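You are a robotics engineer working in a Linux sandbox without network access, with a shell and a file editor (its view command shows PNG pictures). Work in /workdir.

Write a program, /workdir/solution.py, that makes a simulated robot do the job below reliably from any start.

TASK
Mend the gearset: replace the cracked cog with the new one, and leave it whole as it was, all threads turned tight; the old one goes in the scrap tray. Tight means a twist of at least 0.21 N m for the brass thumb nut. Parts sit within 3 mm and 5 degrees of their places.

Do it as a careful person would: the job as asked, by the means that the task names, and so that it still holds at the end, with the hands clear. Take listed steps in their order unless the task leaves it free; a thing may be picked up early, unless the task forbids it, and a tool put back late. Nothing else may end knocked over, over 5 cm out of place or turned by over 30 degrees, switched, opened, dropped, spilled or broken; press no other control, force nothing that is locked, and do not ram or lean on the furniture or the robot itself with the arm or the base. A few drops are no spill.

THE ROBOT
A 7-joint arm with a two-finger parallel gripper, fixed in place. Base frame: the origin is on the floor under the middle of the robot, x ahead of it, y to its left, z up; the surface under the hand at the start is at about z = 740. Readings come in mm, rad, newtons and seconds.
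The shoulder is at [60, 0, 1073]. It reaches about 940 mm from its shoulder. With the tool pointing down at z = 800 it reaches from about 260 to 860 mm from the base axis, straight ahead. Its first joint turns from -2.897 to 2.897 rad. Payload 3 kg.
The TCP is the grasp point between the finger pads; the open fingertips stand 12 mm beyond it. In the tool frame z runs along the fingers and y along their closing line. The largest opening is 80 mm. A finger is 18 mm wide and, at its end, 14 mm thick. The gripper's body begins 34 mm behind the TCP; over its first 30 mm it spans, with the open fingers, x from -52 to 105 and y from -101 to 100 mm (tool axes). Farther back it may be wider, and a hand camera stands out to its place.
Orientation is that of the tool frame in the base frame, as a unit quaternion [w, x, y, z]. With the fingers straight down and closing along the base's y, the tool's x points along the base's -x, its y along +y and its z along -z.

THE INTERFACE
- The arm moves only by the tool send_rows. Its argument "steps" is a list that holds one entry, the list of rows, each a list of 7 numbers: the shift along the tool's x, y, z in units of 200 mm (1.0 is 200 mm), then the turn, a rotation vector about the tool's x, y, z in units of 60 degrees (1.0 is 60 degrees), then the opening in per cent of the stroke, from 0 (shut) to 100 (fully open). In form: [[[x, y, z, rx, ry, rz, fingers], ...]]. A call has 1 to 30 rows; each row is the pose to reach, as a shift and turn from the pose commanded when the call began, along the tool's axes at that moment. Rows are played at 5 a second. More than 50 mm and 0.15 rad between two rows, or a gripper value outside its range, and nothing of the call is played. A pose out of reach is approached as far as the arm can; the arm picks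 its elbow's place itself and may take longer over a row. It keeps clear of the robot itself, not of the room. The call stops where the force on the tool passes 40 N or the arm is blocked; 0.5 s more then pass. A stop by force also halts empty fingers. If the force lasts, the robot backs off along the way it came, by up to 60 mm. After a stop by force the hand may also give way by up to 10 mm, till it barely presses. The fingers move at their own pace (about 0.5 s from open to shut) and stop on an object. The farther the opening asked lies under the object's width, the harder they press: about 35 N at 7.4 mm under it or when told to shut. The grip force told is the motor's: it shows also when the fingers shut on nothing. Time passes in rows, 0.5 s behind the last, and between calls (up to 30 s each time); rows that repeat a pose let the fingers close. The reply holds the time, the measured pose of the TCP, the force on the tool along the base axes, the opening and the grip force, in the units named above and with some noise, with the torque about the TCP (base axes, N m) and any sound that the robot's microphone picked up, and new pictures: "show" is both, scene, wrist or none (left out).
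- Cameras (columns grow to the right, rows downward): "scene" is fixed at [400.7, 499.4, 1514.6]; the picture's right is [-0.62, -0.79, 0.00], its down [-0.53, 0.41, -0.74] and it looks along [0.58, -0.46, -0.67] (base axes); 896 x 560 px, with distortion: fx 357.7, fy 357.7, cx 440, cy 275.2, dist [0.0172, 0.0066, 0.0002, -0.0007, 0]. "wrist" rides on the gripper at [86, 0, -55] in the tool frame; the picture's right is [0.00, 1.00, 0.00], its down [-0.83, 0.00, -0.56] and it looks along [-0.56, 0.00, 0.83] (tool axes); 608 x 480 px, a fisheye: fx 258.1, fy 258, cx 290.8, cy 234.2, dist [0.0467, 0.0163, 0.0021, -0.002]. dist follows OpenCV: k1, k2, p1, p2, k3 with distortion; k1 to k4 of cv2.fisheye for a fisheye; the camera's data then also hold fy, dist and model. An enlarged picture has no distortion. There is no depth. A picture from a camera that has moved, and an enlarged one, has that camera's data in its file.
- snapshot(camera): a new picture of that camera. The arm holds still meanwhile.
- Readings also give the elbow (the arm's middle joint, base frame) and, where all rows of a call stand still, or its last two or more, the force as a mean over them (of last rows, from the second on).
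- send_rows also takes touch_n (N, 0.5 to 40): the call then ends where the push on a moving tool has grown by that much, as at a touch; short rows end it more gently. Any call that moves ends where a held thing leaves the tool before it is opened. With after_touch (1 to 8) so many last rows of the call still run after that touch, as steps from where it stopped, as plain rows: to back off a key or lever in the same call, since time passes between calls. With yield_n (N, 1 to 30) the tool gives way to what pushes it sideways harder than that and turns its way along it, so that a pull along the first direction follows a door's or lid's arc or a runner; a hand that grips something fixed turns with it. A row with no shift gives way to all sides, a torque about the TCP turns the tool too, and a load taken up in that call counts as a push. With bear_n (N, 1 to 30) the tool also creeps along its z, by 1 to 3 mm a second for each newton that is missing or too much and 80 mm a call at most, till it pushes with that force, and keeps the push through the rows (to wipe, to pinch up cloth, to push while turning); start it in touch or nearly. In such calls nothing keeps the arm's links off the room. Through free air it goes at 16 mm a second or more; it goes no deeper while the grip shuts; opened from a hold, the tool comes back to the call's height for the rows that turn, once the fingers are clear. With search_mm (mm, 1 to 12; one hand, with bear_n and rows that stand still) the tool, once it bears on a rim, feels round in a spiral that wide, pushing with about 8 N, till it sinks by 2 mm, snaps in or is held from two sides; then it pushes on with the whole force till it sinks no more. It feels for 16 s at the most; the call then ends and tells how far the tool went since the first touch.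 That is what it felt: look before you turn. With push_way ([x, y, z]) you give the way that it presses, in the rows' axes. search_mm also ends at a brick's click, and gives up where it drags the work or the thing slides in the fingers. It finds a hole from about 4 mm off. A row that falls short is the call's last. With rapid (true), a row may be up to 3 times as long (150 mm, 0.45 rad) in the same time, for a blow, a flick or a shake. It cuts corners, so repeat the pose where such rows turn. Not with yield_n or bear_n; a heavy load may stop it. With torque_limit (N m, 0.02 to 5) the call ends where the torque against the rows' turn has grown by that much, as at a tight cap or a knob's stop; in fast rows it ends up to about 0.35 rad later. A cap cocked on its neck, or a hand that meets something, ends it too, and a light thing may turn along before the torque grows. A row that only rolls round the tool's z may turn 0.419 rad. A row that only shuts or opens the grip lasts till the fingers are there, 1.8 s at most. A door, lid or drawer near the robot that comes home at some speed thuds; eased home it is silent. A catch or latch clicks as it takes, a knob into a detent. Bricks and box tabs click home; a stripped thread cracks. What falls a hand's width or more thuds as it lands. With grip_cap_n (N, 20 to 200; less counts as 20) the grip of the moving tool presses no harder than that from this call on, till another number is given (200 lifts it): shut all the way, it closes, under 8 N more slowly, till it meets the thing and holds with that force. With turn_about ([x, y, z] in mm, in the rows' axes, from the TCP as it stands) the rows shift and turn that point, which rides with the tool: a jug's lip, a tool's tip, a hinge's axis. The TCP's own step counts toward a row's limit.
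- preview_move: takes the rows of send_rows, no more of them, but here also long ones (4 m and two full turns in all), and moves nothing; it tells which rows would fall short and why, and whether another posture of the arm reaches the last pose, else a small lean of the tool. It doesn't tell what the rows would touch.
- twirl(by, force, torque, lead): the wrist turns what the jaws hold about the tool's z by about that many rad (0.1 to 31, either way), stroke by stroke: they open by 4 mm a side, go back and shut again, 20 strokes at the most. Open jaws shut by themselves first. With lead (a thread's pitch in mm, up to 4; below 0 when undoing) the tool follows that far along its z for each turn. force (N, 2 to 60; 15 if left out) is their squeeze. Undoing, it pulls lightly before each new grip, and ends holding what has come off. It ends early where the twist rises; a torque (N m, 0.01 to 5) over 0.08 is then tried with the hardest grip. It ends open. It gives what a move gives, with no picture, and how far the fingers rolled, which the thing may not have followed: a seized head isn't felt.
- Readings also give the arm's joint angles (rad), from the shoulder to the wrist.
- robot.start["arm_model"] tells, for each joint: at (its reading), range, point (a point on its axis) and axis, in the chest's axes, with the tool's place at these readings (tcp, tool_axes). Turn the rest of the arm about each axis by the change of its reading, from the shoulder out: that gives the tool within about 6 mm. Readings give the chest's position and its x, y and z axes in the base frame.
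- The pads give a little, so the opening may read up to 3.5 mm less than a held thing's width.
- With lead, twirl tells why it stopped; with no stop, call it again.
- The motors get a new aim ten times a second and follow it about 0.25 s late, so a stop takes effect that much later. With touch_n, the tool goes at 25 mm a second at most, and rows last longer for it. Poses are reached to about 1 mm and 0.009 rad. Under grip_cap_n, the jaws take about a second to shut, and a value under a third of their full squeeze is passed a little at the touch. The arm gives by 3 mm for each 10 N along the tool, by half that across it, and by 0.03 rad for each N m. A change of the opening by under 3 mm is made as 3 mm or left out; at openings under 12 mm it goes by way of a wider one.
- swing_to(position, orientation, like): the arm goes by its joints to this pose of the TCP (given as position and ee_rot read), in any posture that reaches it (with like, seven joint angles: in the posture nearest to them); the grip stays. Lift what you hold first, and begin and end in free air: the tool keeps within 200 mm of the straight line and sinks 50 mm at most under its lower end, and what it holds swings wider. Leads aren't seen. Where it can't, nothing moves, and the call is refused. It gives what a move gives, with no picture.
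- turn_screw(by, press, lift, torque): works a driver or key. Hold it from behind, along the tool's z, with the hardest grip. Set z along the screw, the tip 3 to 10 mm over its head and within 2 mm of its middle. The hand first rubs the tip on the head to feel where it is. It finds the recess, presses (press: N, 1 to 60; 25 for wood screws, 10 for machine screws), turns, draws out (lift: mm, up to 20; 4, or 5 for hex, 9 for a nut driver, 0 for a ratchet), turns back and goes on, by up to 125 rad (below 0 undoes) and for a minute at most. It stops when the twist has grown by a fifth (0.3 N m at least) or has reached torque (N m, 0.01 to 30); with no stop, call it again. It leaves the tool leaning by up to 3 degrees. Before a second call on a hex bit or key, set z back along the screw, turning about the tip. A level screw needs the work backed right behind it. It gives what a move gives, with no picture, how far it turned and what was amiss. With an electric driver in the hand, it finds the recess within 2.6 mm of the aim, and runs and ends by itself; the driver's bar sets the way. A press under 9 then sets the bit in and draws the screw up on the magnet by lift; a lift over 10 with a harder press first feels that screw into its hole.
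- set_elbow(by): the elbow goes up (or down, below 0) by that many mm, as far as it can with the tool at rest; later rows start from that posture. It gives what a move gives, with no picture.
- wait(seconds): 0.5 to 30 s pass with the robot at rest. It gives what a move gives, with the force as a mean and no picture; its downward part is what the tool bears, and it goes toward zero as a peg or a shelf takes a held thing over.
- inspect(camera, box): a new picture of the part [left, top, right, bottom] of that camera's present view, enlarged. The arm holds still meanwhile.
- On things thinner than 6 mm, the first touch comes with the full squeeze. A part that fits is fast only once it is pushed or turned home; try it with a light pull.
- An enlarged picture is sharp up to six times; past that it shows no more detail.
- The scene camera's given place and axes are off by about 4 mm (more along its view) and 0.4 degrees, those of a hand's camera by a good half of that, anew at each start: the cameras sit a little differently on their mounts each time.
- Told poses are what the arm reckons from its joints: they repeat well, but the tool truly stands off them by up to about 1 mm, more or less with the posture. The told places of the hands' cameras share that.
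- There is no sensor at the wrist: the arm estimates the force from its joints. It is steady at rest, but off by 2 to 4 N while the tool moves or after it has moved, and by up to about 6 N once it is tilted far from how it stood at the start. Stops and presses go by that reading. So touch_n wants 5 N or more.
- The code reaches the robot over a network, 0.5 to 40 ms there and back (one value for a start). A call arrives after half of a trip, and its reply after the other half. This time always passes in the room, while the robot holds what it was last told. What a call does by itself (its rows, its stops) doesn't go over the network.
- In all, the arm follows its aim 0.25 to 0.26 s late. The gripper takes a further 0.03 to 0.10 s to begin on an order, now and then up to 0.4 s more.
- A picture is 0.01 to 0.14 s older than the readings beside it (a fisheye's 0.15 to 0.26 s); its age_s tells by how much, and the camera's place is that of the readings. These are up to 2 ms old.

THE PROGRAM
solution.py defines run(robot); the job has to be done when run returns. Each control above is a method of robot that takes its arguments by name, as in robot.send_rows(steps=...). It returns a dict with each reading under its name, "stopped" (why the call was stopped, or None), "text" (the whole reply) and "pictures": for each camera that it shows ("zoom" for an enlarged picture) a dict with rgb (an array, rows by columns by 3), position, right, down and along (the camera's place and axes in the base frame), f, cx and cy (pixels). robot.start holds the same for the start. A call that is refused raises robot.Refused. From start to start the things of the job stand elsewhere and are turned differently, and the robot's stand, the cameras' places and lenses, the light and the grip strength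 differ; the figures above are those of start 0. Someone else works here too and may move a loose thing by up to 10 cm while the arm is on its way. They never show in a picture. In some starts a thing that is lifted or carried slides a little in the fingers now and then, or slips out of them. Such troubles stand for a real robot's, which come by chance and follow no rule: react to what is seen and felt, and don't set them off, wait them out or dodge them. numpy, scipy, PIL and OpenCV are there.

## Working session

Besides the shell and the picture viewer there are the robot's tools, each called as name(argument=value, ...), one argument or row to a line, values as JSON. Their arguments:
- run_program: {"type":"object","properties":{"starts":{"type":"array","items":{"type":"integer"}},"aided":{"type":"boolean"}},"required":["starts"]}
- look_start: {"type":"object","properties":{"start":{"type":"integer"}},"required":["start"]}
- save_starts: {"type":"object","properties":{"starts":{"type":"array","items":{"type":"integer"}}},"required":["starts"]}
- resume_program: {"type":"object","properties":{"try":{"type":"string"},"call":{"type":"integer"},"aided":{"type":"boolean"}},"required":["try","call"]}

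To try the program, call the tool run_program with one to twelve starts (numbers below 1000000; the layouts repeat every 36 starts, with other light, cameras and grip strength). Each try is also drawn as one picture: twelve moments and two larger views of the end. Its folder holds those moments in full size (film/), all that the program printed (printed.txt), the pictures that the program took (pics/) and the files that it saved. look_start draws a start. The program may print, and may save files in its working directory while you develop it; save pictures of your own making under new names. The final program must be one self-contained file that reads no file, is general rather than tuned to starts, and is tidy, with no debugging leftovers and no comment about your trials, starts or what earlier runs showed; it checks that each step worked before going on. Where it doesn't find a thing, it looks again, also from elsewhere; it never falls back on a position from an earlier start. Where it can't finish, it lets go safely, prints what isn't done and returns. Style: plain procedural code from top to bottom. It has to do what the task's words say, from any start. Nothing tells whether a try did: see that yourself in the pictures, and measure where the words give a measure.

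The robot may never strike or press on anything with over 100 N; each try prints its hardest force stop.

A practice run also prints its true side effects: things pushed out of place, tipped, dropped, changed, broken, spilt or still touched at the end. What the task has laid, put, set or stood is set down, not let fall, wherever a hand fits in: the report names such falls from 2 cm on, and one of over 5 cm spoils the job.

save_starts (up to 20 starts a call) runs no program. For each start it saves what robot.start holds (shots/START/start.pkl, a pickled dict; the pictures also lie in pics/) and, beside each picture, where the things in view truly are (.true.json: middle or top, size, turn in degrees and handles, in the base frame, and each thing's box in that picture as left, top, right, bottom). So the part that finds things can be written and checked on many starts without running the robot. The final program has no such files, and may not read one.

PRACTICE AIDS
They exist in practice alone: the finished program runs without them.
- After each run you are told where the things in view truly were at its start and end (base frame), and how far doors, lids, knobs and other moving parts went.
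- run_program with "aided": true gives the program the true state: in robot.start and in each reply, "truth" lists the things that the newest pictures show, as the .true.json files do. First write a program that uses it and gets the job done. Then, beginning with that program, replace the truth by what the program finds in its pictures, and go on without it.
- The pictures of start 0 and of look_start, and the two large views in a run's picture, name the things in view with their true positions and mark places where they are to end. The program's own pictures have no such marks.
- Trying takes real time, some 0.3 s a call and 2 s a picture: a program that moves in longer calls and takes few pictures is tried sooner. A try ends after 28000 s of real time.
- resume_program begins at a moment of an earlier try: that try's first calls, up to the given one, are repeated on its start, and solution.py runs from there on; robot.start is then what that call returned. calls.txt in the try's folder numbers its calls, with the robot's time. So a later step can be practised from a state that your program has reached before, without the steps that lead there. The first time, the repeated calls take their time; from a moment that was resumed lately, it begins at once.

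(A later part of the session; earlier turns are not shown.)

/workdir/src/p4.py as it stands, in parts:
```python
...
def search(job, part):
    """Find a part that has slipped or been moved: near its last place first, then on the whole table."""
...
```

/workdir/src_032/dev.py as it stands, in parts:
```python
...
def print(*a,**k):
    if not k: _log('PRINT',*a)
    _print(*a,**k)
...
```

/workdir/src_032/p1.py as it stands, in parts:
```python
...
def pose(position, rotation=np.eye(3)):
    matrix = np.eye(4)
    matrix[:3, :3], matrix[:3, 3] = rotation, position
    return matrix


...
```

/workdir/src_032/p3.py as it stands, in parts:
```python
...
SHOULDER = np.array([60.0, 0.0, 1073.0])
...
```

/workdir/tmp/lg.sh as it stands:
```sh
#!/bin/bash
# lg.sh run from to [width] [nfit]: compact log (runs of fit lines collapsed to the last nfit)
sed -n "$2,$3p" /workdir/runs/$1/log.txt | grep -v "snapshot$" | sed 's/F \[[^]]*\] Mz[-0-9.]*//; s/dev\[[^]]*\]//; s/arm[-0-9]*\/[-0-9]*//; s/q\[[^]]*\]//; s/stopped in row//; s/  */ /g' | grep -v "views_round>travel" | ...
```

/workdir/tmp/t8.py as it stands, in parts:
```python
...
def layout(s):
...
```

run_program(
  starts=[188,196,181,183,185,187,191,194,197,199],
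  aided=true,
)

```text
start 188: the program ran to its end; ended at 1023 s after 248 calls; force stops 0; side effects: none; picture: runs/033_start188/film.png
truly, at the start (base frame, mm): ring gear middle [608.0, 332.0, 762.0], turned 135.0 degrees; sun gear middle [608.0, 332.0, 792.0], turned 135.0 degrees; cog middle [831.0, 192.0, 756.0], turned -45.0 degrees; cog middle [566.0, 344.0, 770.0], turned 165.0 degrees; cog middle [620.0, 290.0, 770.0], turned -75.0 degrees; clear guard middle [608.0, 332.0, 801.0], turned 135.0 degrees; brass thumb nut middle [682.0, 259.0, 803.0], turned 135.0 degrees; brass thumb nut middle [535.0, 406.0, 803.0], turned 135.0 degrees; red hand knob middle [608.0, 332.0, 823.0], turned 135.0 degrees; cracked cog middle [639.0, 363.0, 770.0], turned 45.0 degrees; scrap tray top [288.0, 429.0, 744.0], turned 98.0 degrees; leaflet middle [455.0, 134.0, 873.0], turned 137.0 degrees
truly, at the end (base frame, mm): ring gear middle [608.0, 332.0, 762.0], turned 135.0 degrees; sun gear middle [609.0, 332.0, 792.0], turned 134.0 degrees; cog middle [640.0, 363.0, 770.0], turned -133.0 degrees; cog middle [566.0, 344.0, 770.0], turned 165.0 degrees; cog middle [620.0, 290.0, 770.0], turned -75.0 degrees; clear guard middle [609.0, 332.0, 801.0], turned 135.0 degrees; brass thumb nut middle [682.0, 259.0, 803.0], turned 80.0 degrees; brass thumb nut middle [535.0, 406.0, 803.0], turned -131.0 degrees; red hand knob middle [609.0, 332.0, 823.0], turned 135.0 degrees; cracked cog middle [287.0, 428.0, 760.0], turned 122.0 degrees; scrap tray top [288.0, 429.0, 744.0], turned 98.0 degrees; leaflet middle [455.0, 134.0, 873.0], turned 137.0 degrees
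The gearset is mended and the cracked cog is in the scrap tray.
calls 248 sim 1023.0

start 196: the program ran to its end; ended at 1059 s after 267 calls; force stops 0; side effects: none; picture: runs/033_start196/film.png
truly, at the start (base frame, mm): ring gear middle [295.0, 665.0, 762.0], turned -180.0 degrees; sun gear middle [295.0, 665.0, 792.0], turned -180.0 degrees; cog middle [562.0, 548.0, 756.0], turned 18.0 degrees; cog middle [257.0, 643.0, 770.0], turned -150.0 degrees; cog middle [333.0, 643.0, 770.0], turned -30.0 degrees; clear guard middle [295.0, 665.0, 801.0], turned 180.0 degrees; brass thumb nut middle [399.0, 665.0, 803.0], turned -180.0 degrees; brass thumb nut middle [191.0, 665.0, 803.0], turned -180.0 degrees; red hand knob middle [295.0, 665.0, 823.0], turned -180.0 degrees; cracked cog middle [295.0, 709.0, 770.0], turned 90.0 degrees; scrap tray top [65.0, 637.0, 744.0], turned -148.0 degrees; leaflet middle [286.0, 436.0, 873.0], turned -179.0 degrees; scrap tray middle [65.0, 637.0, 755.0], turned -148.0 degrees
truly, at the end (base frame, mm): ring gear middle [295.0, 665.0, 762.0], turned 180.0 degrees; sun gear middle [295.0, 665.0, 792.0], turned 180.0 degrees; cog middle [295.0, 709.0, 770.0], turned 48.0 degrees; cog middle [257.0, 643.0, 770.0], turned -150.0 degrees; cog middle [333.0, 643.0, 770.0], turned -30.0 degrees; clear guard middle [296.0, 665.0, 801.0], turned -180.0 degrees; brass thumb nut middle [399.0, 665.0, 803.0], turned 7.0 degrees; brass thumb nut middle [191.0, 665.0, 803.0], turned -118.0 degrees; red hand knob middle [295.0, 665.0, 823.0], turned -179.0 degrees; cracked cog middle [67.0, 638.0, 760.0], turned 59.0 degrees; scrap tray top [65.0, 637.0, 744.0], turned -148.0 degrees; leaflet middle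 [286.0, 436.0, 873.0], turned -179.0 degrees; scrap tray middle [65.0, 637.0, 755.0], turned -148.0 degrees
The gearset is mended and the cracked cog is in the scrap tray.
calls 267 sim 1058.8

start 181: the program ran to its end; ended at 1232 s after 351 calls; force stops 0; side effects: none; picture: runs/033_start181/film.png
truly, at the start (base frame, mm): ring gear middle [685.0, 145.0, 762.0], turned -90.0 degrees; sun gear middle [685.0, 145.0, 792.0], turned -90.0 degrees; cog middle [776.0, 357.0, 756.0], turned 156.0 degrees; cog middle [707.0, 107.0, 770.0], turned -60.0 degrees; cog middle [707.0, 183.0, 770.0], turned 60.0 degrees; clear guard middle [685.0, 145.0, 801.0], turned -90.0 degrees; brass thumb nut middle [685.0, 249.0, 803.0], turned -90.0 degrees; brass thumb nut middle [685.0, 41.0, 803.0], turned -90.0 degrees; red hand knob middle [685.0, 145.0, 823.0], turned -90.0 degrees; cracked cog middle [641.0, 145.0, 770.0], turned -180.0 degrees; scrap tray top [703.0, -59.0, 744.0], turned -96.0 degrees; scrap tray middle [703.0, -59.0, 755.0], turned -96.0 degrees
truly, at the end (base frame, mm): ring gear middle [685.0, 145.0, 762.0], turned -90.0 degrees; sun gear middle [685.0, 145.0, 792.0], turned -88.0 degrees; cog middle [641.0, 145.0, 770.0], turned 140.0 degrees; cog middle [707.0, 107.0, 770.0], turned -60.0 degrees; cog middle [707.0, 183.0, 770.0], turned 60.0 degrees; clear guard middle [685.0, 145.0, 801.0], turned -90.0 degrees; brass thumb nut middle [685.0, 249.0, 803.0], turned 124.0 degrees; brass thumb nut middle [685.0, 41.0, 803.0], turned -111.0 degrees; red hand knob middle [685.0, 145.0, 823.0], turned -89.0 degrees; cracked cog middle [704.0, -58.0, 760.0], turned 132.0 degrees; scrap tray top [703.0, -59.0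, 744.0], turned -96.0 degrees; leaflet middle [930.0, 124.0, 873.0], turned -89.0 degrees; scrap tray middle [703.0, -59.0, 755.0], turned -96.0 degrees
Again: the new cog left the fingers.
Again: the nut left the fingers.
The gearset is mended and the cracked cog is in the scrap tray.
calls 351 sim 1232.1

start 183: the program ran to its end; ended at 1011 s after 259 calls; force stops 0; side effects: none; picture: runs/033_start183/film.png
truly, at the start (base frame, mm): ring gear middle [685.0, 145.0, 762.0], turned -90.0 degrees; sun gear middle [685.0, 145.0, 792.0], turned -90.0 degrees; cog middle [696.0, 428.0, 756.0], turned -77.0 degrees; cog middle [707.0, 107.0, 770.0], turned -60.0 degrees; cog middle [707.0, 183.0, 770.0], turned 60.0 degrees; clear guard middle [685.0, 145.0, 801.0], turned -90.0 degrees; brass thumb nut middle [685.0, 249.0, 803.0], turned -90.0 degrees; brass thumb nut middle [685.0, 41.0, 803.0], turned -90.0 degrees; red hand knob middle [685.0, 145.0, 823.0], turned -90.0 degrees; cracked cog middle [641.0, 145.0, 770.0], turned 180.0 degrees; scrap tray top [735.0, -130.0, 744.0], turned -121.0 degrees
truly, at the end (base frame, mm): ring gear middle [685.0, 145.0, 762.0], turned -90.0 degrees; sun gear middle [685.0, 145.0, 792.0], turned -90.0 degrees; cog middle [641.0, 145.0, 770.0], turned -78.0 degrees; cog middle [707.0, 107.0, 770.0], turned -60.0 degrees; cog middle [707.0, 183.0, 770.0], turned 60.0 degrees; clear guard middle [686.0, 145.0, 801.0], turned -90.0 degrees; brass thumb nut middle [685.0, 249.0, 803.0], turned -56.0 degrees; brass thumb nut middle [685.0, 41.0, 803.0], turned -52.0 degrees; red hand knob middle [685.0, 145.0, 823.0], turned -18.0 degrees; cracked cog middle [735.0, -131.0, 760.0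], turned 172.0 degrees; scrap tray top [735.0, -130.0, 744.0], turned -121.0 degrees; leaflet middle [919.0, 195.0, 873.0], turned -95.0 degrees; scrap tray middle [735.0, -130.0, 755.0], turned -121.0 degrees
Again: the new cog left the fingers.
The gearset is mended and the cracked cog is in the scrap tray.
calls 259 sim 1010.9

start 185: the program ran to its end; ended at 971 s after 237 calls; force stops 0; side effects: none; picture: runs/033_start185/film.png
truly, at the start (base frame, mm): ring gear middle [417.0, 622.0, 762.0], turned -45.0 degrees; sun gear middle [417.0, 622.0, 792.0], turned -45.0 degrees; cog middle [150.0, 731.0, 756.0], turned 68.0 degrees; cog middle [460.0, 611.0, 770.0], turned -15.0 degrees; cog middle [406.0, 665.0, 770.0], turned 105.0 degrees; clear guard middle [417.0, 622.0, 801.0], turned -45.0 degrees; brass thumb nut middle [344.0, 696.0, 803.0], turned -45.0 degrees; brass thumb nut middle [491.0, 549.0, 803.0], turned -45.0 degrees; red hand knob middle [417.0, 622.0, 823.0], turned -45.0 degrees; cracked cog middle [386.0, 591.0, 770.0], turned -135.0 degrees; scrap tray top [554.0, 441.0, 744.0], turned -69.0 degrees
truly, at the end (base frame, mm): ring gear middle [417.0, 622.0, 762.0], turned -45.0 degrees; sun gear middle [417.0, 623.0, 792.0], turned -44.0 degrees; cog middle [386.0, 592.0, 770.0], turned 44.0 degrees; cog middle [460.0, 611.0, 770.0], turned -15.0 degrees; cog middle [406.0, 665.0, 770.0], turned 105.0 degrees; clear guard middle [417.0, 623.0, 801.0], turned -45.0 degrees; brass thumb nut middle [344.0, 696.0, 803.0], turned 18.0 degrees; brass thumb nut middle [491.0, 549.0, 803.0], turned -11.0 degrees; red hand knob middle [417.0, 623.0, 823.0], turned -46.0 degrees; cracked cog middle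 [555.0, 442.0, 760.0], turned -136.0 degrees; scrap tray top [554.0, 441.0, 744.0], turned -69.0 degrees; leaflet middle [591.0, 790.0, 873.0], turned -45.0 degrees; scrap tray middle [554.0, 441.0, 755.0], turned -69.0 degrees
The gearset is mended and the cracked cog is in the scrap tray.
calls 237 sim 971.4

start 187: the program ran to its end; ended at 1051 s after 235 calls; force stops 0; side effects: none; picture: runs/033_start187/film.png
truly, at the start (base frame, mm): ring gear middle [685.0, 95.0, 762.0], turned -90.0 degrees; sun gear middle [685.0, 95.0, 792.0], turned -90.0 degrees; cog middle [767.0, 324.0, 756.0], turned -6.0 degrees; cog middle [707.0, 57.0, 770.0], turned -60.0 degrees; cog middle [707.0, 133.0, 770.0], turned 60.0 degrees; clear guard middle [685.0, 95.0, 801.0], turned -90.0 degrees; brass thumb nut middle [685.0, 199.0, 803.0], turned -90.0 degrees; brass thumb nut middle [685.0, -9.0, 803.0], turned -90.0 degrees; red hand knob middle [685.0, 95.0, 823.0], turned -90.0 degrees; cracked cog middle [641.0, 95.0, 770.0], turned -180.0 degrees; scrap tray top [661.0, -194.0, 744.0], turned -52.0 degrees; scrap tray middle [661.0, -194.0, 755.0], turned -52.0 degrees
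truly, at the end (base frame, mm): ring gear middle [685.0, 94.0, 762.0], turned -90.0 degrees; sun gear middle [685.0, 95.0, 792.0], turned -91.0 degrees; cog middle [641.0, 95.0, 770.0], turned 23.0 degrees; cog middle [707.0, 57.0, 770.0], turned -60.0 degrees; cog middle [707.0, 133.0, 770.0], turned 60.0 degrees; clear guard middle [685.0, 95.0, 801.0], turned -90.0 degrees; brass thumb nut middle [685.0, 199.0, 803.0], turned 33.0 degrees; brass thumb nut middle [685.0, -9.0, 803.0], turned 6.0 degrees; red hand knob middle [685.0, 95.0, 823.0], turned -89.0 degrees; cracked cog middle [662.0, -195.0, 760.0], turned 72.0 degrees; scrap tray top [661.0, -194.0, 744.0], turned -52.0 degrees; leaflet middle [923.0, 149.0, 873.0], turned -93.0 degrees; scrap tray middle [661.0, -194.0, 755.0], turned -52.0 degrees
The gearset is mended and the cracked cog is in the scrap tray.
calls 235 sim 1051.2

start 191: the program ran to its end; ended at 951 s after 230 calls; force stops 0; side effects: none; picture: runs/033_start191/film.png
truly, at the start (base frame, mm): ring gear middle [685.0, 195.0, 762.0], turned -90.0 degrees; sun gear middle [685.0, 195.0, 792.0], turned -90.0 degrees; cog middle [509.0, 288.0, 756.0], turned 179.0 degrees; cog middle [707.0, 157.0, 770.0], turned -60.0 degrees; cog middle [707.0, 233.0, 770.0], turned 60.0 degrees; clear guard middle [685.0, 195.0, 801.0], turned -90.0 degrees; brass thumb nut middle [685.0, 299.0, 803.0], turned -90.0 degrees; brass thumb nut middle [685.0, 91.0, 803.0], turned -90.0 degrees; red hand knob middle [685.0, 195.0, 823.0], turned -90.0 degrees; cracked cog middle [641.0, 195.0, 770.0], turned 180.0 degrees; scrap tray top [676.0, -65.0, 744.0], turned -64.0 degrees
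truly, at the end (base frame, mm): ring gear middle [685.0, 194.0, 762.0], turned -90.0 degrees; sun gear middle [685.0, 195.0, 792.0], turned -91.0 degrees; cog middle [641.0, 194.0, 770.0], turned -177.0 degrees; cog middle [707.0, 157.0, 770.0], turned -60.0 degrees; cog middle [707.0, 233.0, 770.0], turned 60.0 degrees; clear guard middle [686.0, 195.0, 801.0], turned -90.0 degrees; brass thumb nut middle [685.0, 299.0, 803.0], turned -23.0 degrees; brass thumb nut middle [685.0, 91.0, 803.0], turned -112.0 degrees; red hand knob middle [685.0, 195.0, 823.0], turned -89.0 degrees; cracked cog middle [676.0, -66.0, 760.0], turned 161.0 degrees; scrap tray top [676.0, -65.0, 744.0], turned -64.0 degrees; leaflet middle [898.0, 284.0, 873.0], turned -92.0 degrees; scrap tray middle [676.0, -65.0, 755.0], turned -64.0 degrees
The gearset is mended and the cracked cog is in the scrap tray.
calls 230 sim 951.2

start 194: the program ran to its end; ended at 967 s after 230 calls; force stops 0; side effects: none; picture: runs/033_start194/film.png
truly, at the start (base frame, mm): ring gear middle [452.0, 587.0, 762.0], turned -45.0 degrees; sun gear middle [452.0, 587.0, 792.0], turned -45.0 degrees; cog middle [271.0, 767.0, 756.0], turned -47.0 degrees; cog middle [495.0, 576.0, 770.0], turned -15.0 degrees; cog middle [441.0, 629.0, 770.0], turned 105.0 degrees; clear guard middle [452.0, 587.0, 801.0], turned -45.0 degrees; brass thumb nut middle [379.0, 661.0, 803.0], turned -45.0 degrees; brass thumb nut middle [526.0, 513.0, 803.0], turned -45.0 degrees; red hand knob middle [452.0, 587.0, 823.0], turned -45.0 degrees; cracked cog middle [421.0, 556.0, 770.0], turned -135.0 degrees; scrap tray top [720.0, 413.0, 744.0], turned -23.0 degrees
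truly, at the end (base frame, mm): ring gear middle [452.0, 587.0, 762.0], turned -45.0 degrees; sun gear middle [453.0, 587.0, 792.0], turned -46.0 degrees; cog middle [422.0, 556.0, 770.0], turned -55.0 degrees; cog middle [495.0, 576.0, 770.0], turned -15.0 degrees; cog middle [441.0, 630.0, 770.0], turned 105.0 degrees; clear guard middle [453.0, 587.0, 801.0], turned -45.0 degrees; brass thumb nut middle [379.0, 661.0, 803.0], turned 20.0 degrees; brass thumb nut middle [526.0, 513.0, 803.0], turned -10.0 degrees; red hand knob middle [453.0, 587.0, 823.0], turned -45.0 degrees; cracked cog middle [722.0, 413.0, 760.0], turned -148.0 degrees; scrap tray top [720.0, 413.0, 744.0], turned -23.0 degrees; leaflet middle [544.0, 798.0, 873.0], turned -45.0 degrees
The gearset is mended and the cracked cog is in the scrap tray.
calls 230 sim 967.1

start 197: the program ran to its end; ended at 1107 s after 333 calls; force stops 0; side effects: none; picture: runs/033_start197/film.png
truly, at the start (base frame, mm): ring gear middle [382.0, 658.0, 762.0], turned -45.0 degrees; sun gear middle [382.0, 658.0, 792.0], turned -45.0 degrees; cog middle [69.0, 846.0, 756.0], turned 95.0 degrees; cog middle [424.0, 646.0, 770.0], turned -15.0 degrees; cog middle [370.0, 700.0, 770.0], turned 105.0 degrees; clear guard middle [382.0, 658.0, 801.0], turned -45.0 degrees; brass thumb nut middle [308.0, 731.0, 803.0], turned -45.0 degrees; brass thumb nut middle [455.0, 584.0, 803.0], turned -45.0 degrees; red hand knob middle [382.0, 658.0, 823.0], turned -45.0 degrees; cracked cog middle [351.0, 626.0, 770.0], turned -135.0 degrees; scrap tray top [666.0, 508.0, 744.0], turned -73.0 degrees
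truly, at the end (base frame, mm): ring gear middle [382.0, 658.0, 762.0], turned -45.0 degrees; sun gear middle [382.0, 658.0, 792.0], turned -45.0 degrees; cog middle [28.0, 916.0, 756.0], turned 144.0 degrees; cog middle [424.0, 646.0, 770.0], turned -15.0 degrees; cog middle [370.0, 700.0, 770.0], turned 105.0 degrees; clear guard middle [201.0, 476.0, 751.0], turned -47.0 degrees; brass thumb nut middle [150.0, 697.0, 748.0], turned 55.0 degrees; brass thumb nut middle [412.0, 416.0, 748.0], turned 11.0 degrees; red hand knob middle [508.0, 455.0, 748.0], turned -15.0 degrees; cracked cog middle [666.0, 510.0, 760.0], turned 147.0 degrees; scrap tray top [666.0, 508.0, 744.0], turned -73.0 degrees
Again: the hand cannot get at the new cog.
Again: the hand cannot get at the new cog.
Again: the hand cannot get at the new cog.
Again: the hand cannot get at the new cog.
Again: the fingers did not get hold of the new cog.
Again: the hand cannot get at the new cog.
Again: the hand cannot get at the new cog.
Again: the hand cannot get at the new cog.
Again: the hand cannot get at the new cog.
Again: the hand cannot get at the new cog.
Stopped: a step went wrong too often. Not done: fit the new cog; put the guard back; tighten the first nut; tighten the second nut; press the knob on.
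calls 333 sim 1107.4

start 199: the program ran to its end; ended at 1002 s after 236 calls; force stops 0; side effects: none; picture: runs/033_start199/film.png
truly, at the start (base frame, mm): ring gear middle [488.0, 622.0, 762.0], turned -45.0 degrees; sun gear middle [488.0, 622.0, 792.0], turned -45.0 degrees; cog middle [401.0, 386.0, 756.0], turned 126.0 degrees; cog middle [530.0, 611.0, 770.0], turned -15.0 degrees; cog middle [477.0, 665.0, 770.0], turned 105.0 degrees; clear guard middle [488.0, 622.0, 801.0], turned -45.0 degrees; brass thumb nut middle [414.0, 696.0, 803.0], turned -45.0 degrees; brass thumb nut middle [561.0, 549.0, 803.0], turned -45.0 degrees; red hand knob middle [488.0, 622.0, 823.0], turned -45.0 degrees; cracked cog middle [457.0, 591.0, 770.0], turned -135.0 degrees; scrap tray top [771.0, 384.0, 744.0], turned -78.0 degrees
truly, at the end (base frame, mm): ring gear middle [487.0, 623.0, 762.0], turned -46.0 degrees; sun gear middle [488.0, 623.0, 792.0], turned -42.0 degrees; cog middle [457.0, 592.0, 770.0], turned 121.0 degrees; cog middle [530.0, 611.0, 770.0], turned -17.0 degrees; cog middle [476.0, 665.0, 770.0], turned 104.0 degrees; clear guard middle [488.0, 623.0, 801.0], turned -45.0 degrees; brass thumb nut middle [414.0, 696.0, 803.0], turned 24.0 degrees; brass thumb nut middle [561.0, 549.0, 803.0], turned -8.0 degrees; red hand knob middle [488.0, 623.0, 823.0], turned -45.0 degrees; cracked cog middle [765.0, 368.0, 760.0], turned -167.0 degrees; scrap tray top [771.0, 384.0, 744.0], turned -78.0 degrees; leaflet middle [649.0, 801.0, 873.0], turned -44.0 degrees
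The gearset is mended and the cracked cog is in the scrap tray.
calls 236 sim 1001.5
```

```bash
cd /workdir; grep -n "PRINT\|fit COG x[134] \[[ 0-9.]* *[89][0-9][0-9]" runs/033_start197/log.txt | cut -c1-130 | awk 'NR<14 || /PRINT/'; n=$(grep -n "PRINT" runs/033_start197/log.txt | head -1 | cut -d: -f1); tmp/lg.sh 033_start197 $((n-40)) $((n+5)) 150
```

```text
26:    fit COG x4 [ 70.5 845.1 740. ] tilt0/0 yaw-44.8 a=0.78 0.6s err[ 1.5 -0.9 -0. ] dyaw0.2 tilt0
117:    fit COG x1 [ 66.8 849.7 740. ] tilt0/0 yaw-40.3 a=0.04 0.4s err[ 30.8 -50.3   0. ] dyaw-5.3 tilt0
118:    fit COG x1 [ 37.5 898.2 740. ] tilt0/0 yaw-54.9 a=0.84 0.5s err[ 1.5 -1.8  0. ] dyaw0.1 tilt0
119:    fit COG x1 [ 36.5 900.9 740. ] tilt0/0 yaw-44.5 a=0.90 0.5s err[0.5 0.9 0. ] dyaw-9.5 tilt0
120:PRINT Again: the hand cannot get at the new cog.
134:    fit COG x3 [ 35.6 900.  751.1] tilt8/71 yaw-43.7 a=0.85 0.7s err[ 0.3  2.1 10.9] dyaw-8.7 tilt0
135:    fit COG x3 [ 36.3 901.1 768.9] tilt176/-119 yaw55.8 a=0.86 0.6s err[-0.2  0.2 -3. ] dyaw-9.2 tilt0
136:    fit COG x3 [ 35.5 905.3 756.4] tilt40/-72 yaw-40.7 a=0.82 0.6s err[ 2.7 -4.5 12.7] dyaw-5.7 tilt0
137:    fit COG x3 [ 35.2 905.4 756.2] tilt41/-68 yaw-19.4 a=0.81 0.7s err[ 3.2 -4.3 12.3] dyaw-4.4 tilt0
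138:    fit COG x3 [ 30.5 902.8 749.1] tilt40/1 yaw-42.1 a=0.63 0.7s err[4.7 3.  5.4] dyaw-7.1 tilt0
139:    fit COG x3 [ 34.4 898.6 748.3] tilt21/72 yaw-40.3 a=0.83 0.6s err[0.1 4.  7.2] dyaw-5.3 tilt0
140:    fit COG x3 [ 35.8 898.7 749.2] tilt18/87 yaw-42.8 a=0.84 0.7s err[0.1 3.7 8.3] dyaw-7.8 tilt0
141:    fit COG x3 [ 36.2 898.2 748.1] tilt22/92 yaw-23.3 a=0.82 0.6s err[0.  4.2 6.9] dyaw-8.3 tilt0
163:PRINT Again: the hand cannot get at the new cog.
206:PRINT Again: the hand cannot get at the new cog.
250:PRINT Again: the hand cannot get at the new cog.
297:PRINT Again: the fingers did not get hold of the new cog.
315:PRINT Again: the hand cannot get at the new cog.
359:PRINT Again: the hand cannot get at the new cog.
425:PRINT Again: the hand cannot get at the new cog.
469:PRINT Again: the hand cannot get at the new cog.
536:PRINT Again: the hand cannot get at the new cog.
539:PRINT Stopped: a step went wrong too often. Not done: fit the new cog; put the guard back; tighten the first nut; tighten the 
#84 t476 take>reach_for 2 [383.5 657.5 839.5 0.3 -0.4 224.9] w53.3 
#85 t479 reach_for>lower 12 {'touch_n': 7} [381.8 658.3 809.9 0.1 0. 225.4] w53.3 
#86 t481 hold>set_fingers 1 [381.8 658.3 809.9 0.1 0. 225.4] w37.7 g39 
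#87 t483 take>lift 9 [381.5 658.8 859.6 0.1 0. 225.4] w37.7 g39 
#88 t487 hover_over>travel 16 [202.2 476.2 795.7 -0.2 0.3 223.5] w37.7 g39 
 fit GUARD/held x1 [ 0.3 0. 20.4] tilt180/-67 yaw90.2 a=0.95 0.2s err[0.5 0.5 0. ] dyaw0.4 tilt0 TRUE[-0.4 0. 8.9]
#91 t489 park>set_down 2 [201.5 476. 782.6 0.2 -0.3 223.1] w37.7 g39 
#92 t492 set_down>lower 13 {'touch_n': 6} [201.6 476.2 760. 0. -0.1 223.5] w37.7 g38 12: the force on the tool changed by as much as was asked; the co
#93 t493 let_go>set_fingers 1 [201.5 476.2 760. 0. -0.1 223.5] w51.8 
#94 t494 set_down>let_go 3 [201.5 476.2 809.6 0.2 -0.2 223.5] w51.8 
 fit GUARD x1 [201.5 476.2 740. ] tilt0/0 yaw-46.6 a=0.95 0.2s err[0.5 0.2 0.5] dyaw0.4 tilt0
 ears -46.63 -> -46.91 True
#97 t498 view_of_cogs>travel 9 [345.1 581. 875.4 -0.4 0.4 243.9] w51.8 
 fit COG x1 [370.5 700.3 754. ] tilt0/0 yaw-44.8 a=0.90 0.3s err[0.5 0.3 0. ] dyaw-9.8 tilt0
#100 t502 reach_for>travel 6 [351.5 627.3 834.2 0.2 -0.1 235.3] w39.6 
#101 t503 take>reach_for 2 [351. 626.4 813.8 0.2 -0.1 235.3] w39.6 
#102 t506 reach_for>lower 12 {'touch_n': 7} [351.3 627.6 784.2 -0.2 -0.2 235. ] w39.6 
#103 t507 hold>set_fingers 1 [351.3 627.5 784.2 -0.2 -0.2 235. ] w22.6 g39 
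#104 t510 take>lift 9 [352. 627.6 834.5 -0.2 -0.2 235. ] w22.6 g40 
#105 t515 hover_over>travel 21 [666.9 507.3 817.6 -0.1 0.1 159.8] w22.6 g39 
 fit TRAY x1 [666.6 507.2 740. ] tilt0/0 yaw-72.8 a=0.98 0.2s err[ 0.6 -0.8 0. ] dyaw0.2 tilt0
#110 t519 scrap_old_cog>set_down 2 [667.1 509.3 796. -0.2 0.2 160.3] w22.6 g39 
#111 t522 set_down>lower 13 {'touch_n': 6} [667.2 508.9 774.1 0.3 -0.1 160. ] w22.6 g39 11: the force on the tool changed by as much as was asked; the
#112 t523 let_go>set_fingers 1 [667.2 508.9 774. 0.3 -0.1 160. ] w37.7 
#113 t524 set_down>let_go 3 [667.1 509. 824.4 0.5 -0.1 159.9] w37.7 
 fit COG x1 [661.2 510.9 744. ] tilt0/0 yaw-77.8 a=0.85 0.3s err[-4.8 0.9 0. ] dyaw-4.8 tilt0
#116 t530 reach_for>travel 22 [ 70.5 844.6 820.2 15.6 1.6 95.4] w37.7 
 fit COG x1 [ 36.5 900.9 740. ] tilt0/0 yaw-44.5 a=0.90 0.5s err[0.5 0.9 0. ] dyaw-9.5 tilt0
PRINT Again: the hand cannot get at the new cog.
#119 t536 back_off>set_fingers 1 [ 70.6 844.7 820.4 15.6 1.6 95.4] w49.6 
#120 t537 back_off 3 [ 70.3 845. 876.2 15.6 1.6 95.4] w49.6 
```

View /workdir/runs/033_start197/film.png

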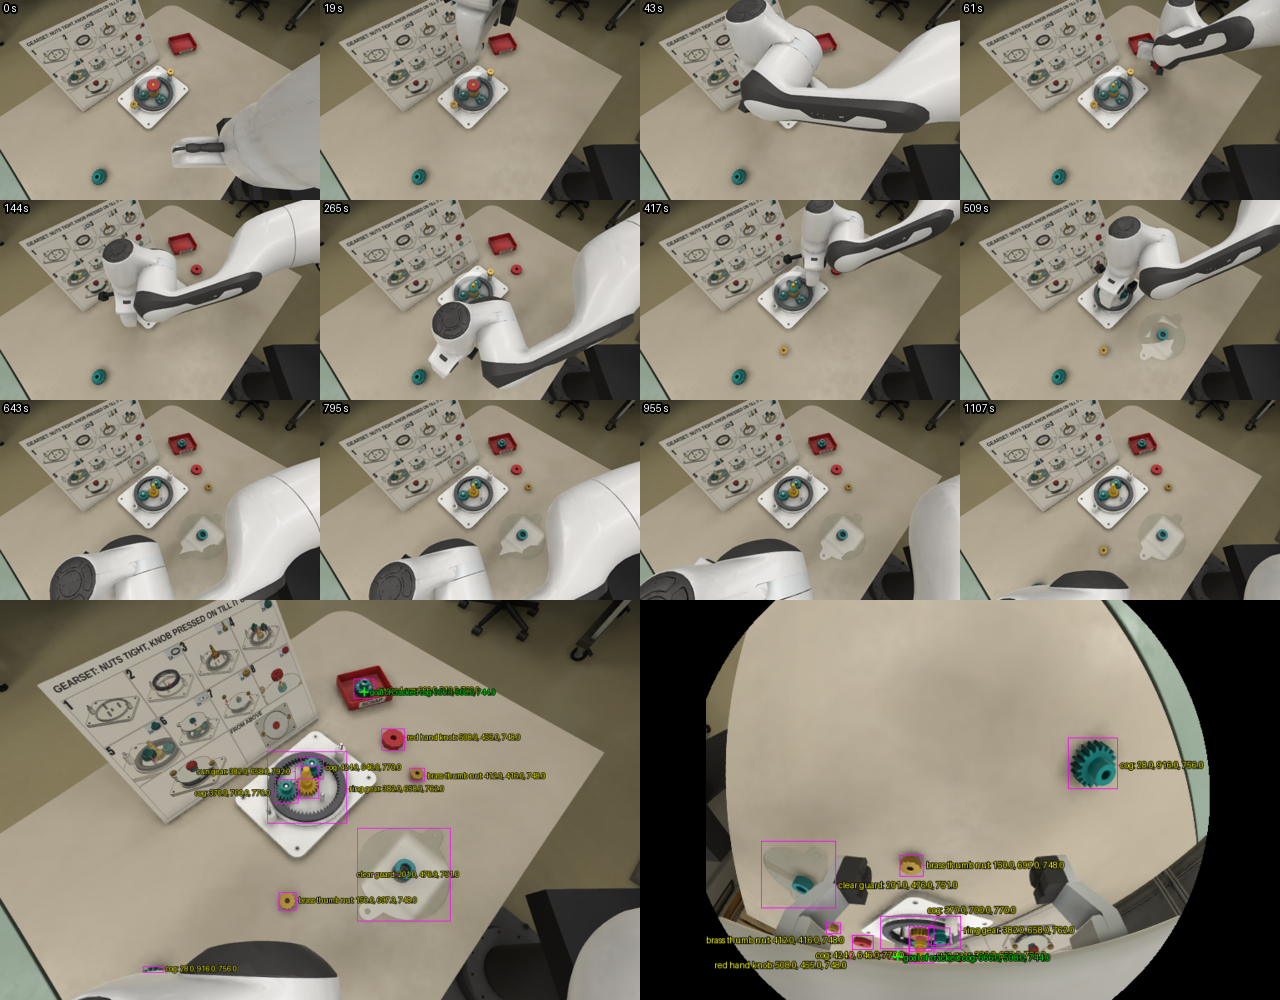

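```bash
cd /workdir; cat > tmp/t19.py <<'E'
import glob,re,numpy as np
S=np.array([60,0])
n=0
for d in sorted(glob.glob('/workdir/runs/0[1-3]*_start*')):
    try: L=open(d+'/log.txt').read().split('\n')
    except: continue
    if int(d.split('/')[-1][:3])<15: continue
    n+=1
    for i,l in enumerate(L):
        m=re.match(r'    fit (\w+) x1 \[([^\]]*)\].* a=([\d.]+).*err\[([^\]]*)\]',l)
        if not m or 'snapshot' not in L[i-1] and 'LEAF' not in L[i-1]: continue
        prev=[x for x in L[max(0,i-6):i] if x.startswith('#') and 'snapshot' not in x]
        if not prev or not re.search('reach_for>travel|hover_over>travel|set_elbow',prev[-1]): continue
        p=np.array(m.group(2).split(),float); e=np.array(m.group(4).split(),float)
        if np.linalg.norm(e[:2])>20:
            t=p[:2]-e[:2]; print(d.split('/')[-1],m.group(1),p[:2].round(),'->',t.round(),'d',round(np.linalg.norm(e[:2])),'r',round(np.linalg.norm(p[:2]-S)),'->',round(np.linalg.norm(t-S)),'t',prev[-1].split()[1])
print(n)
E
python3 tmp/t19.py; python3 - <<'E'
exec(open('/workdir/tmp/t8.py').read().split("if __name__")[0])
R=[];Q=[]
for s in range(36):
    j=layout(s)
    R.append(round(np.linalg.norm(j.new_cog.pose[:2,3]-SHOULDER[:2])) if j.new_cog else -1); Q.append(round(np.linalg.norm(j.tray.pose[:2,3]-SHOULDER[:2])) if j.tray else -1)
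print(R);print(Q)
E
```

```text
020_start21 NUT [ 561. -186.] -> [ 600. -231.] d 59 r 535 -> 587 t t722
024_start11 GUARD [429. 115.] -> [377. 200.] d 100 r 386 -> 375 t t550
024_start5 COG [149. 731.] -> [202. 748.] d 55 r 737 -> 761 t t565
024_start52 COG [562. 547.] -> [489. 601.] d 91 r 743 -> 738 t t558
026_start19 NUT [257. 684.] -> [199. 762.] d 97 r 712 -> 775 t t711
026_start20 NUT [468. 412.] -> [561. 447.] d 100 r 580 -> 671 t t1046
027_start31 GUARD [301. 444.] -> [318. 349.] d 97 r 506 -> 434 t t648
030_start70 COG [349. 450.] -> [365. 535.] d 87 r 535 -> 616 t t598
031_start138 GUARD [430. 246.] -> [419. 153.] d 93 r 444 -> 390 t t790
032_start163 COG [400. 386.] -> [318. 330.] d 100 r 515 -> 419 t t730
033_start181 NUT [554. -63.] -> [582. -12.] d 58 r 498 -> 522 t t1018
033_start183 KNOB [582. 370.] -> [647. 342.] d 70 r 640 -> 679 t t975
033_start185 COG [148. 730.] -> [ 96. 661.] d 87 r 735 -> 662 t t522
033_start197 COG [ 67. 850.] -> [ 36. 900.] d 59 r 850 -> 900 t t530
108
[404, 800, 619, 767, 494, 737, 759, 778, 795, 663, 637, 533, 707, 676, 795, 685, 743, 846, 810, 515, 688, 648, 740, 567, 727, 538, 827, 810, 806, 577, 782, 742, 721, 519, 535, 524]
[637, -1, -1, 687, -1, 662, -1, 632, -1, -1, -1, -1, -1, -1, -1, -1, -1, -1, 758, -1, -1, -1, -1, -1, -1, -1, -1, 712, -1, -1, -1, -1, 574, -1, -1, -1]
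```

```bash
cd /workdir; tmp/lg.sh 033_start197 250 300 170 2; sed -n 120,162p runs/033_start197/log.txt | grep -v snapshot | grep "^#" | cut -c1-150; sed -n 115,122p runs/033_start197/calls.txt | cut -c1-160
```

```text
PRINT Again: the hand cannot get at the new cog.
#171 t704 back_off>set_fingers 1 [ 64.2 770.7 818.6 -0.1 -0.2 191.5] w79.5 
#172 t705 back_off 3 [ 64.6 770.5 875.4 -0.1 -0.2 191.5] w79.5 
 fit COG x3 [ 35.5 905. 759.1] tilt43/-66 yaw45.4 a=0.79 0.7s err[ 4. -5. 14.8] dyaw0.4 tilt0
 fit COG x3 [ 35.3 899.2 750.2] tilt15/70 yaw56.5 a=0.80 0.6s err[0.8 3.2 9.7] dyaw-8.5 tilt0
#188 t753 reach_for>travel 10 [ 44.1 886.6 831.4 38.9 17.7 264.3] w39.6 
#189 t754 take>reach_for 2 [ 44.1 886.8 810.5 39.3 17.7 263.9] w39.6 
#190 t757 reach_for>lower 12 {'touch_n': 7} [ 43.5 886.3 781. 39.2 18.1 264.3] w39.6 
#191 t758 hold>set_fingers 1 [ 43.5 886.3 780.9 39.2 18.1 264.3] w0.0 g30 
PRINT Again: the fingers did not get hold of the new cog.
#192 t758 back_off>set_fingers 1 [ 43.5 886.3 781.1 39.2 18.1 264.3] w11.8 
#193 t760 back_off 3 [ 43.9 886.2 851.2 39.5 17.8 264.2] w11.8 
#119 t536 back_off>set_fingers 1  [ 70.6 844.7 820.4  15.6   1.6  95.4] F [-1.5  0.  -1.1] Mz0.06 w49.6 q[1.4,1.3,0.3] dev[11.0, 31.0] arm348/356 
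#120 t537 back_off 3  [ 70.3 845.  876.2  15.6   1.6  95.4] F [-1.   0.3  0.6] Mz0.06 w49.6 q[1.4,1.2,0.3] dev[10.0, 31.0] arm376/383 
#121 t540 views_round>travel 12  [ 39.5 769.7 909.8  -0.   -0.5 151.3] F [-0.7  0.9  0.8] Mz0.10 w79.5 q[1.3,1.0,0.5] dev[16.0, 50.0] arm437/450 
#124 t546 views_round>travel 21  [ 39.7 770.  910.1   0.2   0.4  31.7] F [0.4 0.2 0.2] Mz-0.06 w79.5 q[1.5,0.9,0.2] dev[6.0, 17.0] arm444/448 
#127 t549 views_round>travel 6  [ 17.7 768.4 818.2  -0.2  -0.2  31.2] F [-1.7  1.  -0.5] Mz-0.13 w79.5 q[1.5,1.0,0.2] dev[7.0, 18.0] arm412/417 
#130 t555 views_round>travel 21  [ 62.2 770.6 817.2   0.   -0.  151.6] F [-1.   0.8  0.5] Mz0.12 w79.5 q[1.3,1.1,0.5] dev[19.0, 55.0] arm376/389 
#133 t561 views_round>travel 21  [ 38.8 769.1 818.2  -0.2  -0.1 271.6] F [-0.8  1.3  0.7] Mz-0.05 w79.5 q[1.2,1.2,0.7] dev[26.0, 83.0] arm384/404 
115 524.8 s snapshot
116 530.4 s send_rows
117 531.4 s wait
118 531.4 s snapshot
119 535.6 s send_rows
120 536.8 s send_rows
121 539.8 s send_rows
122 540.8 s wait
```

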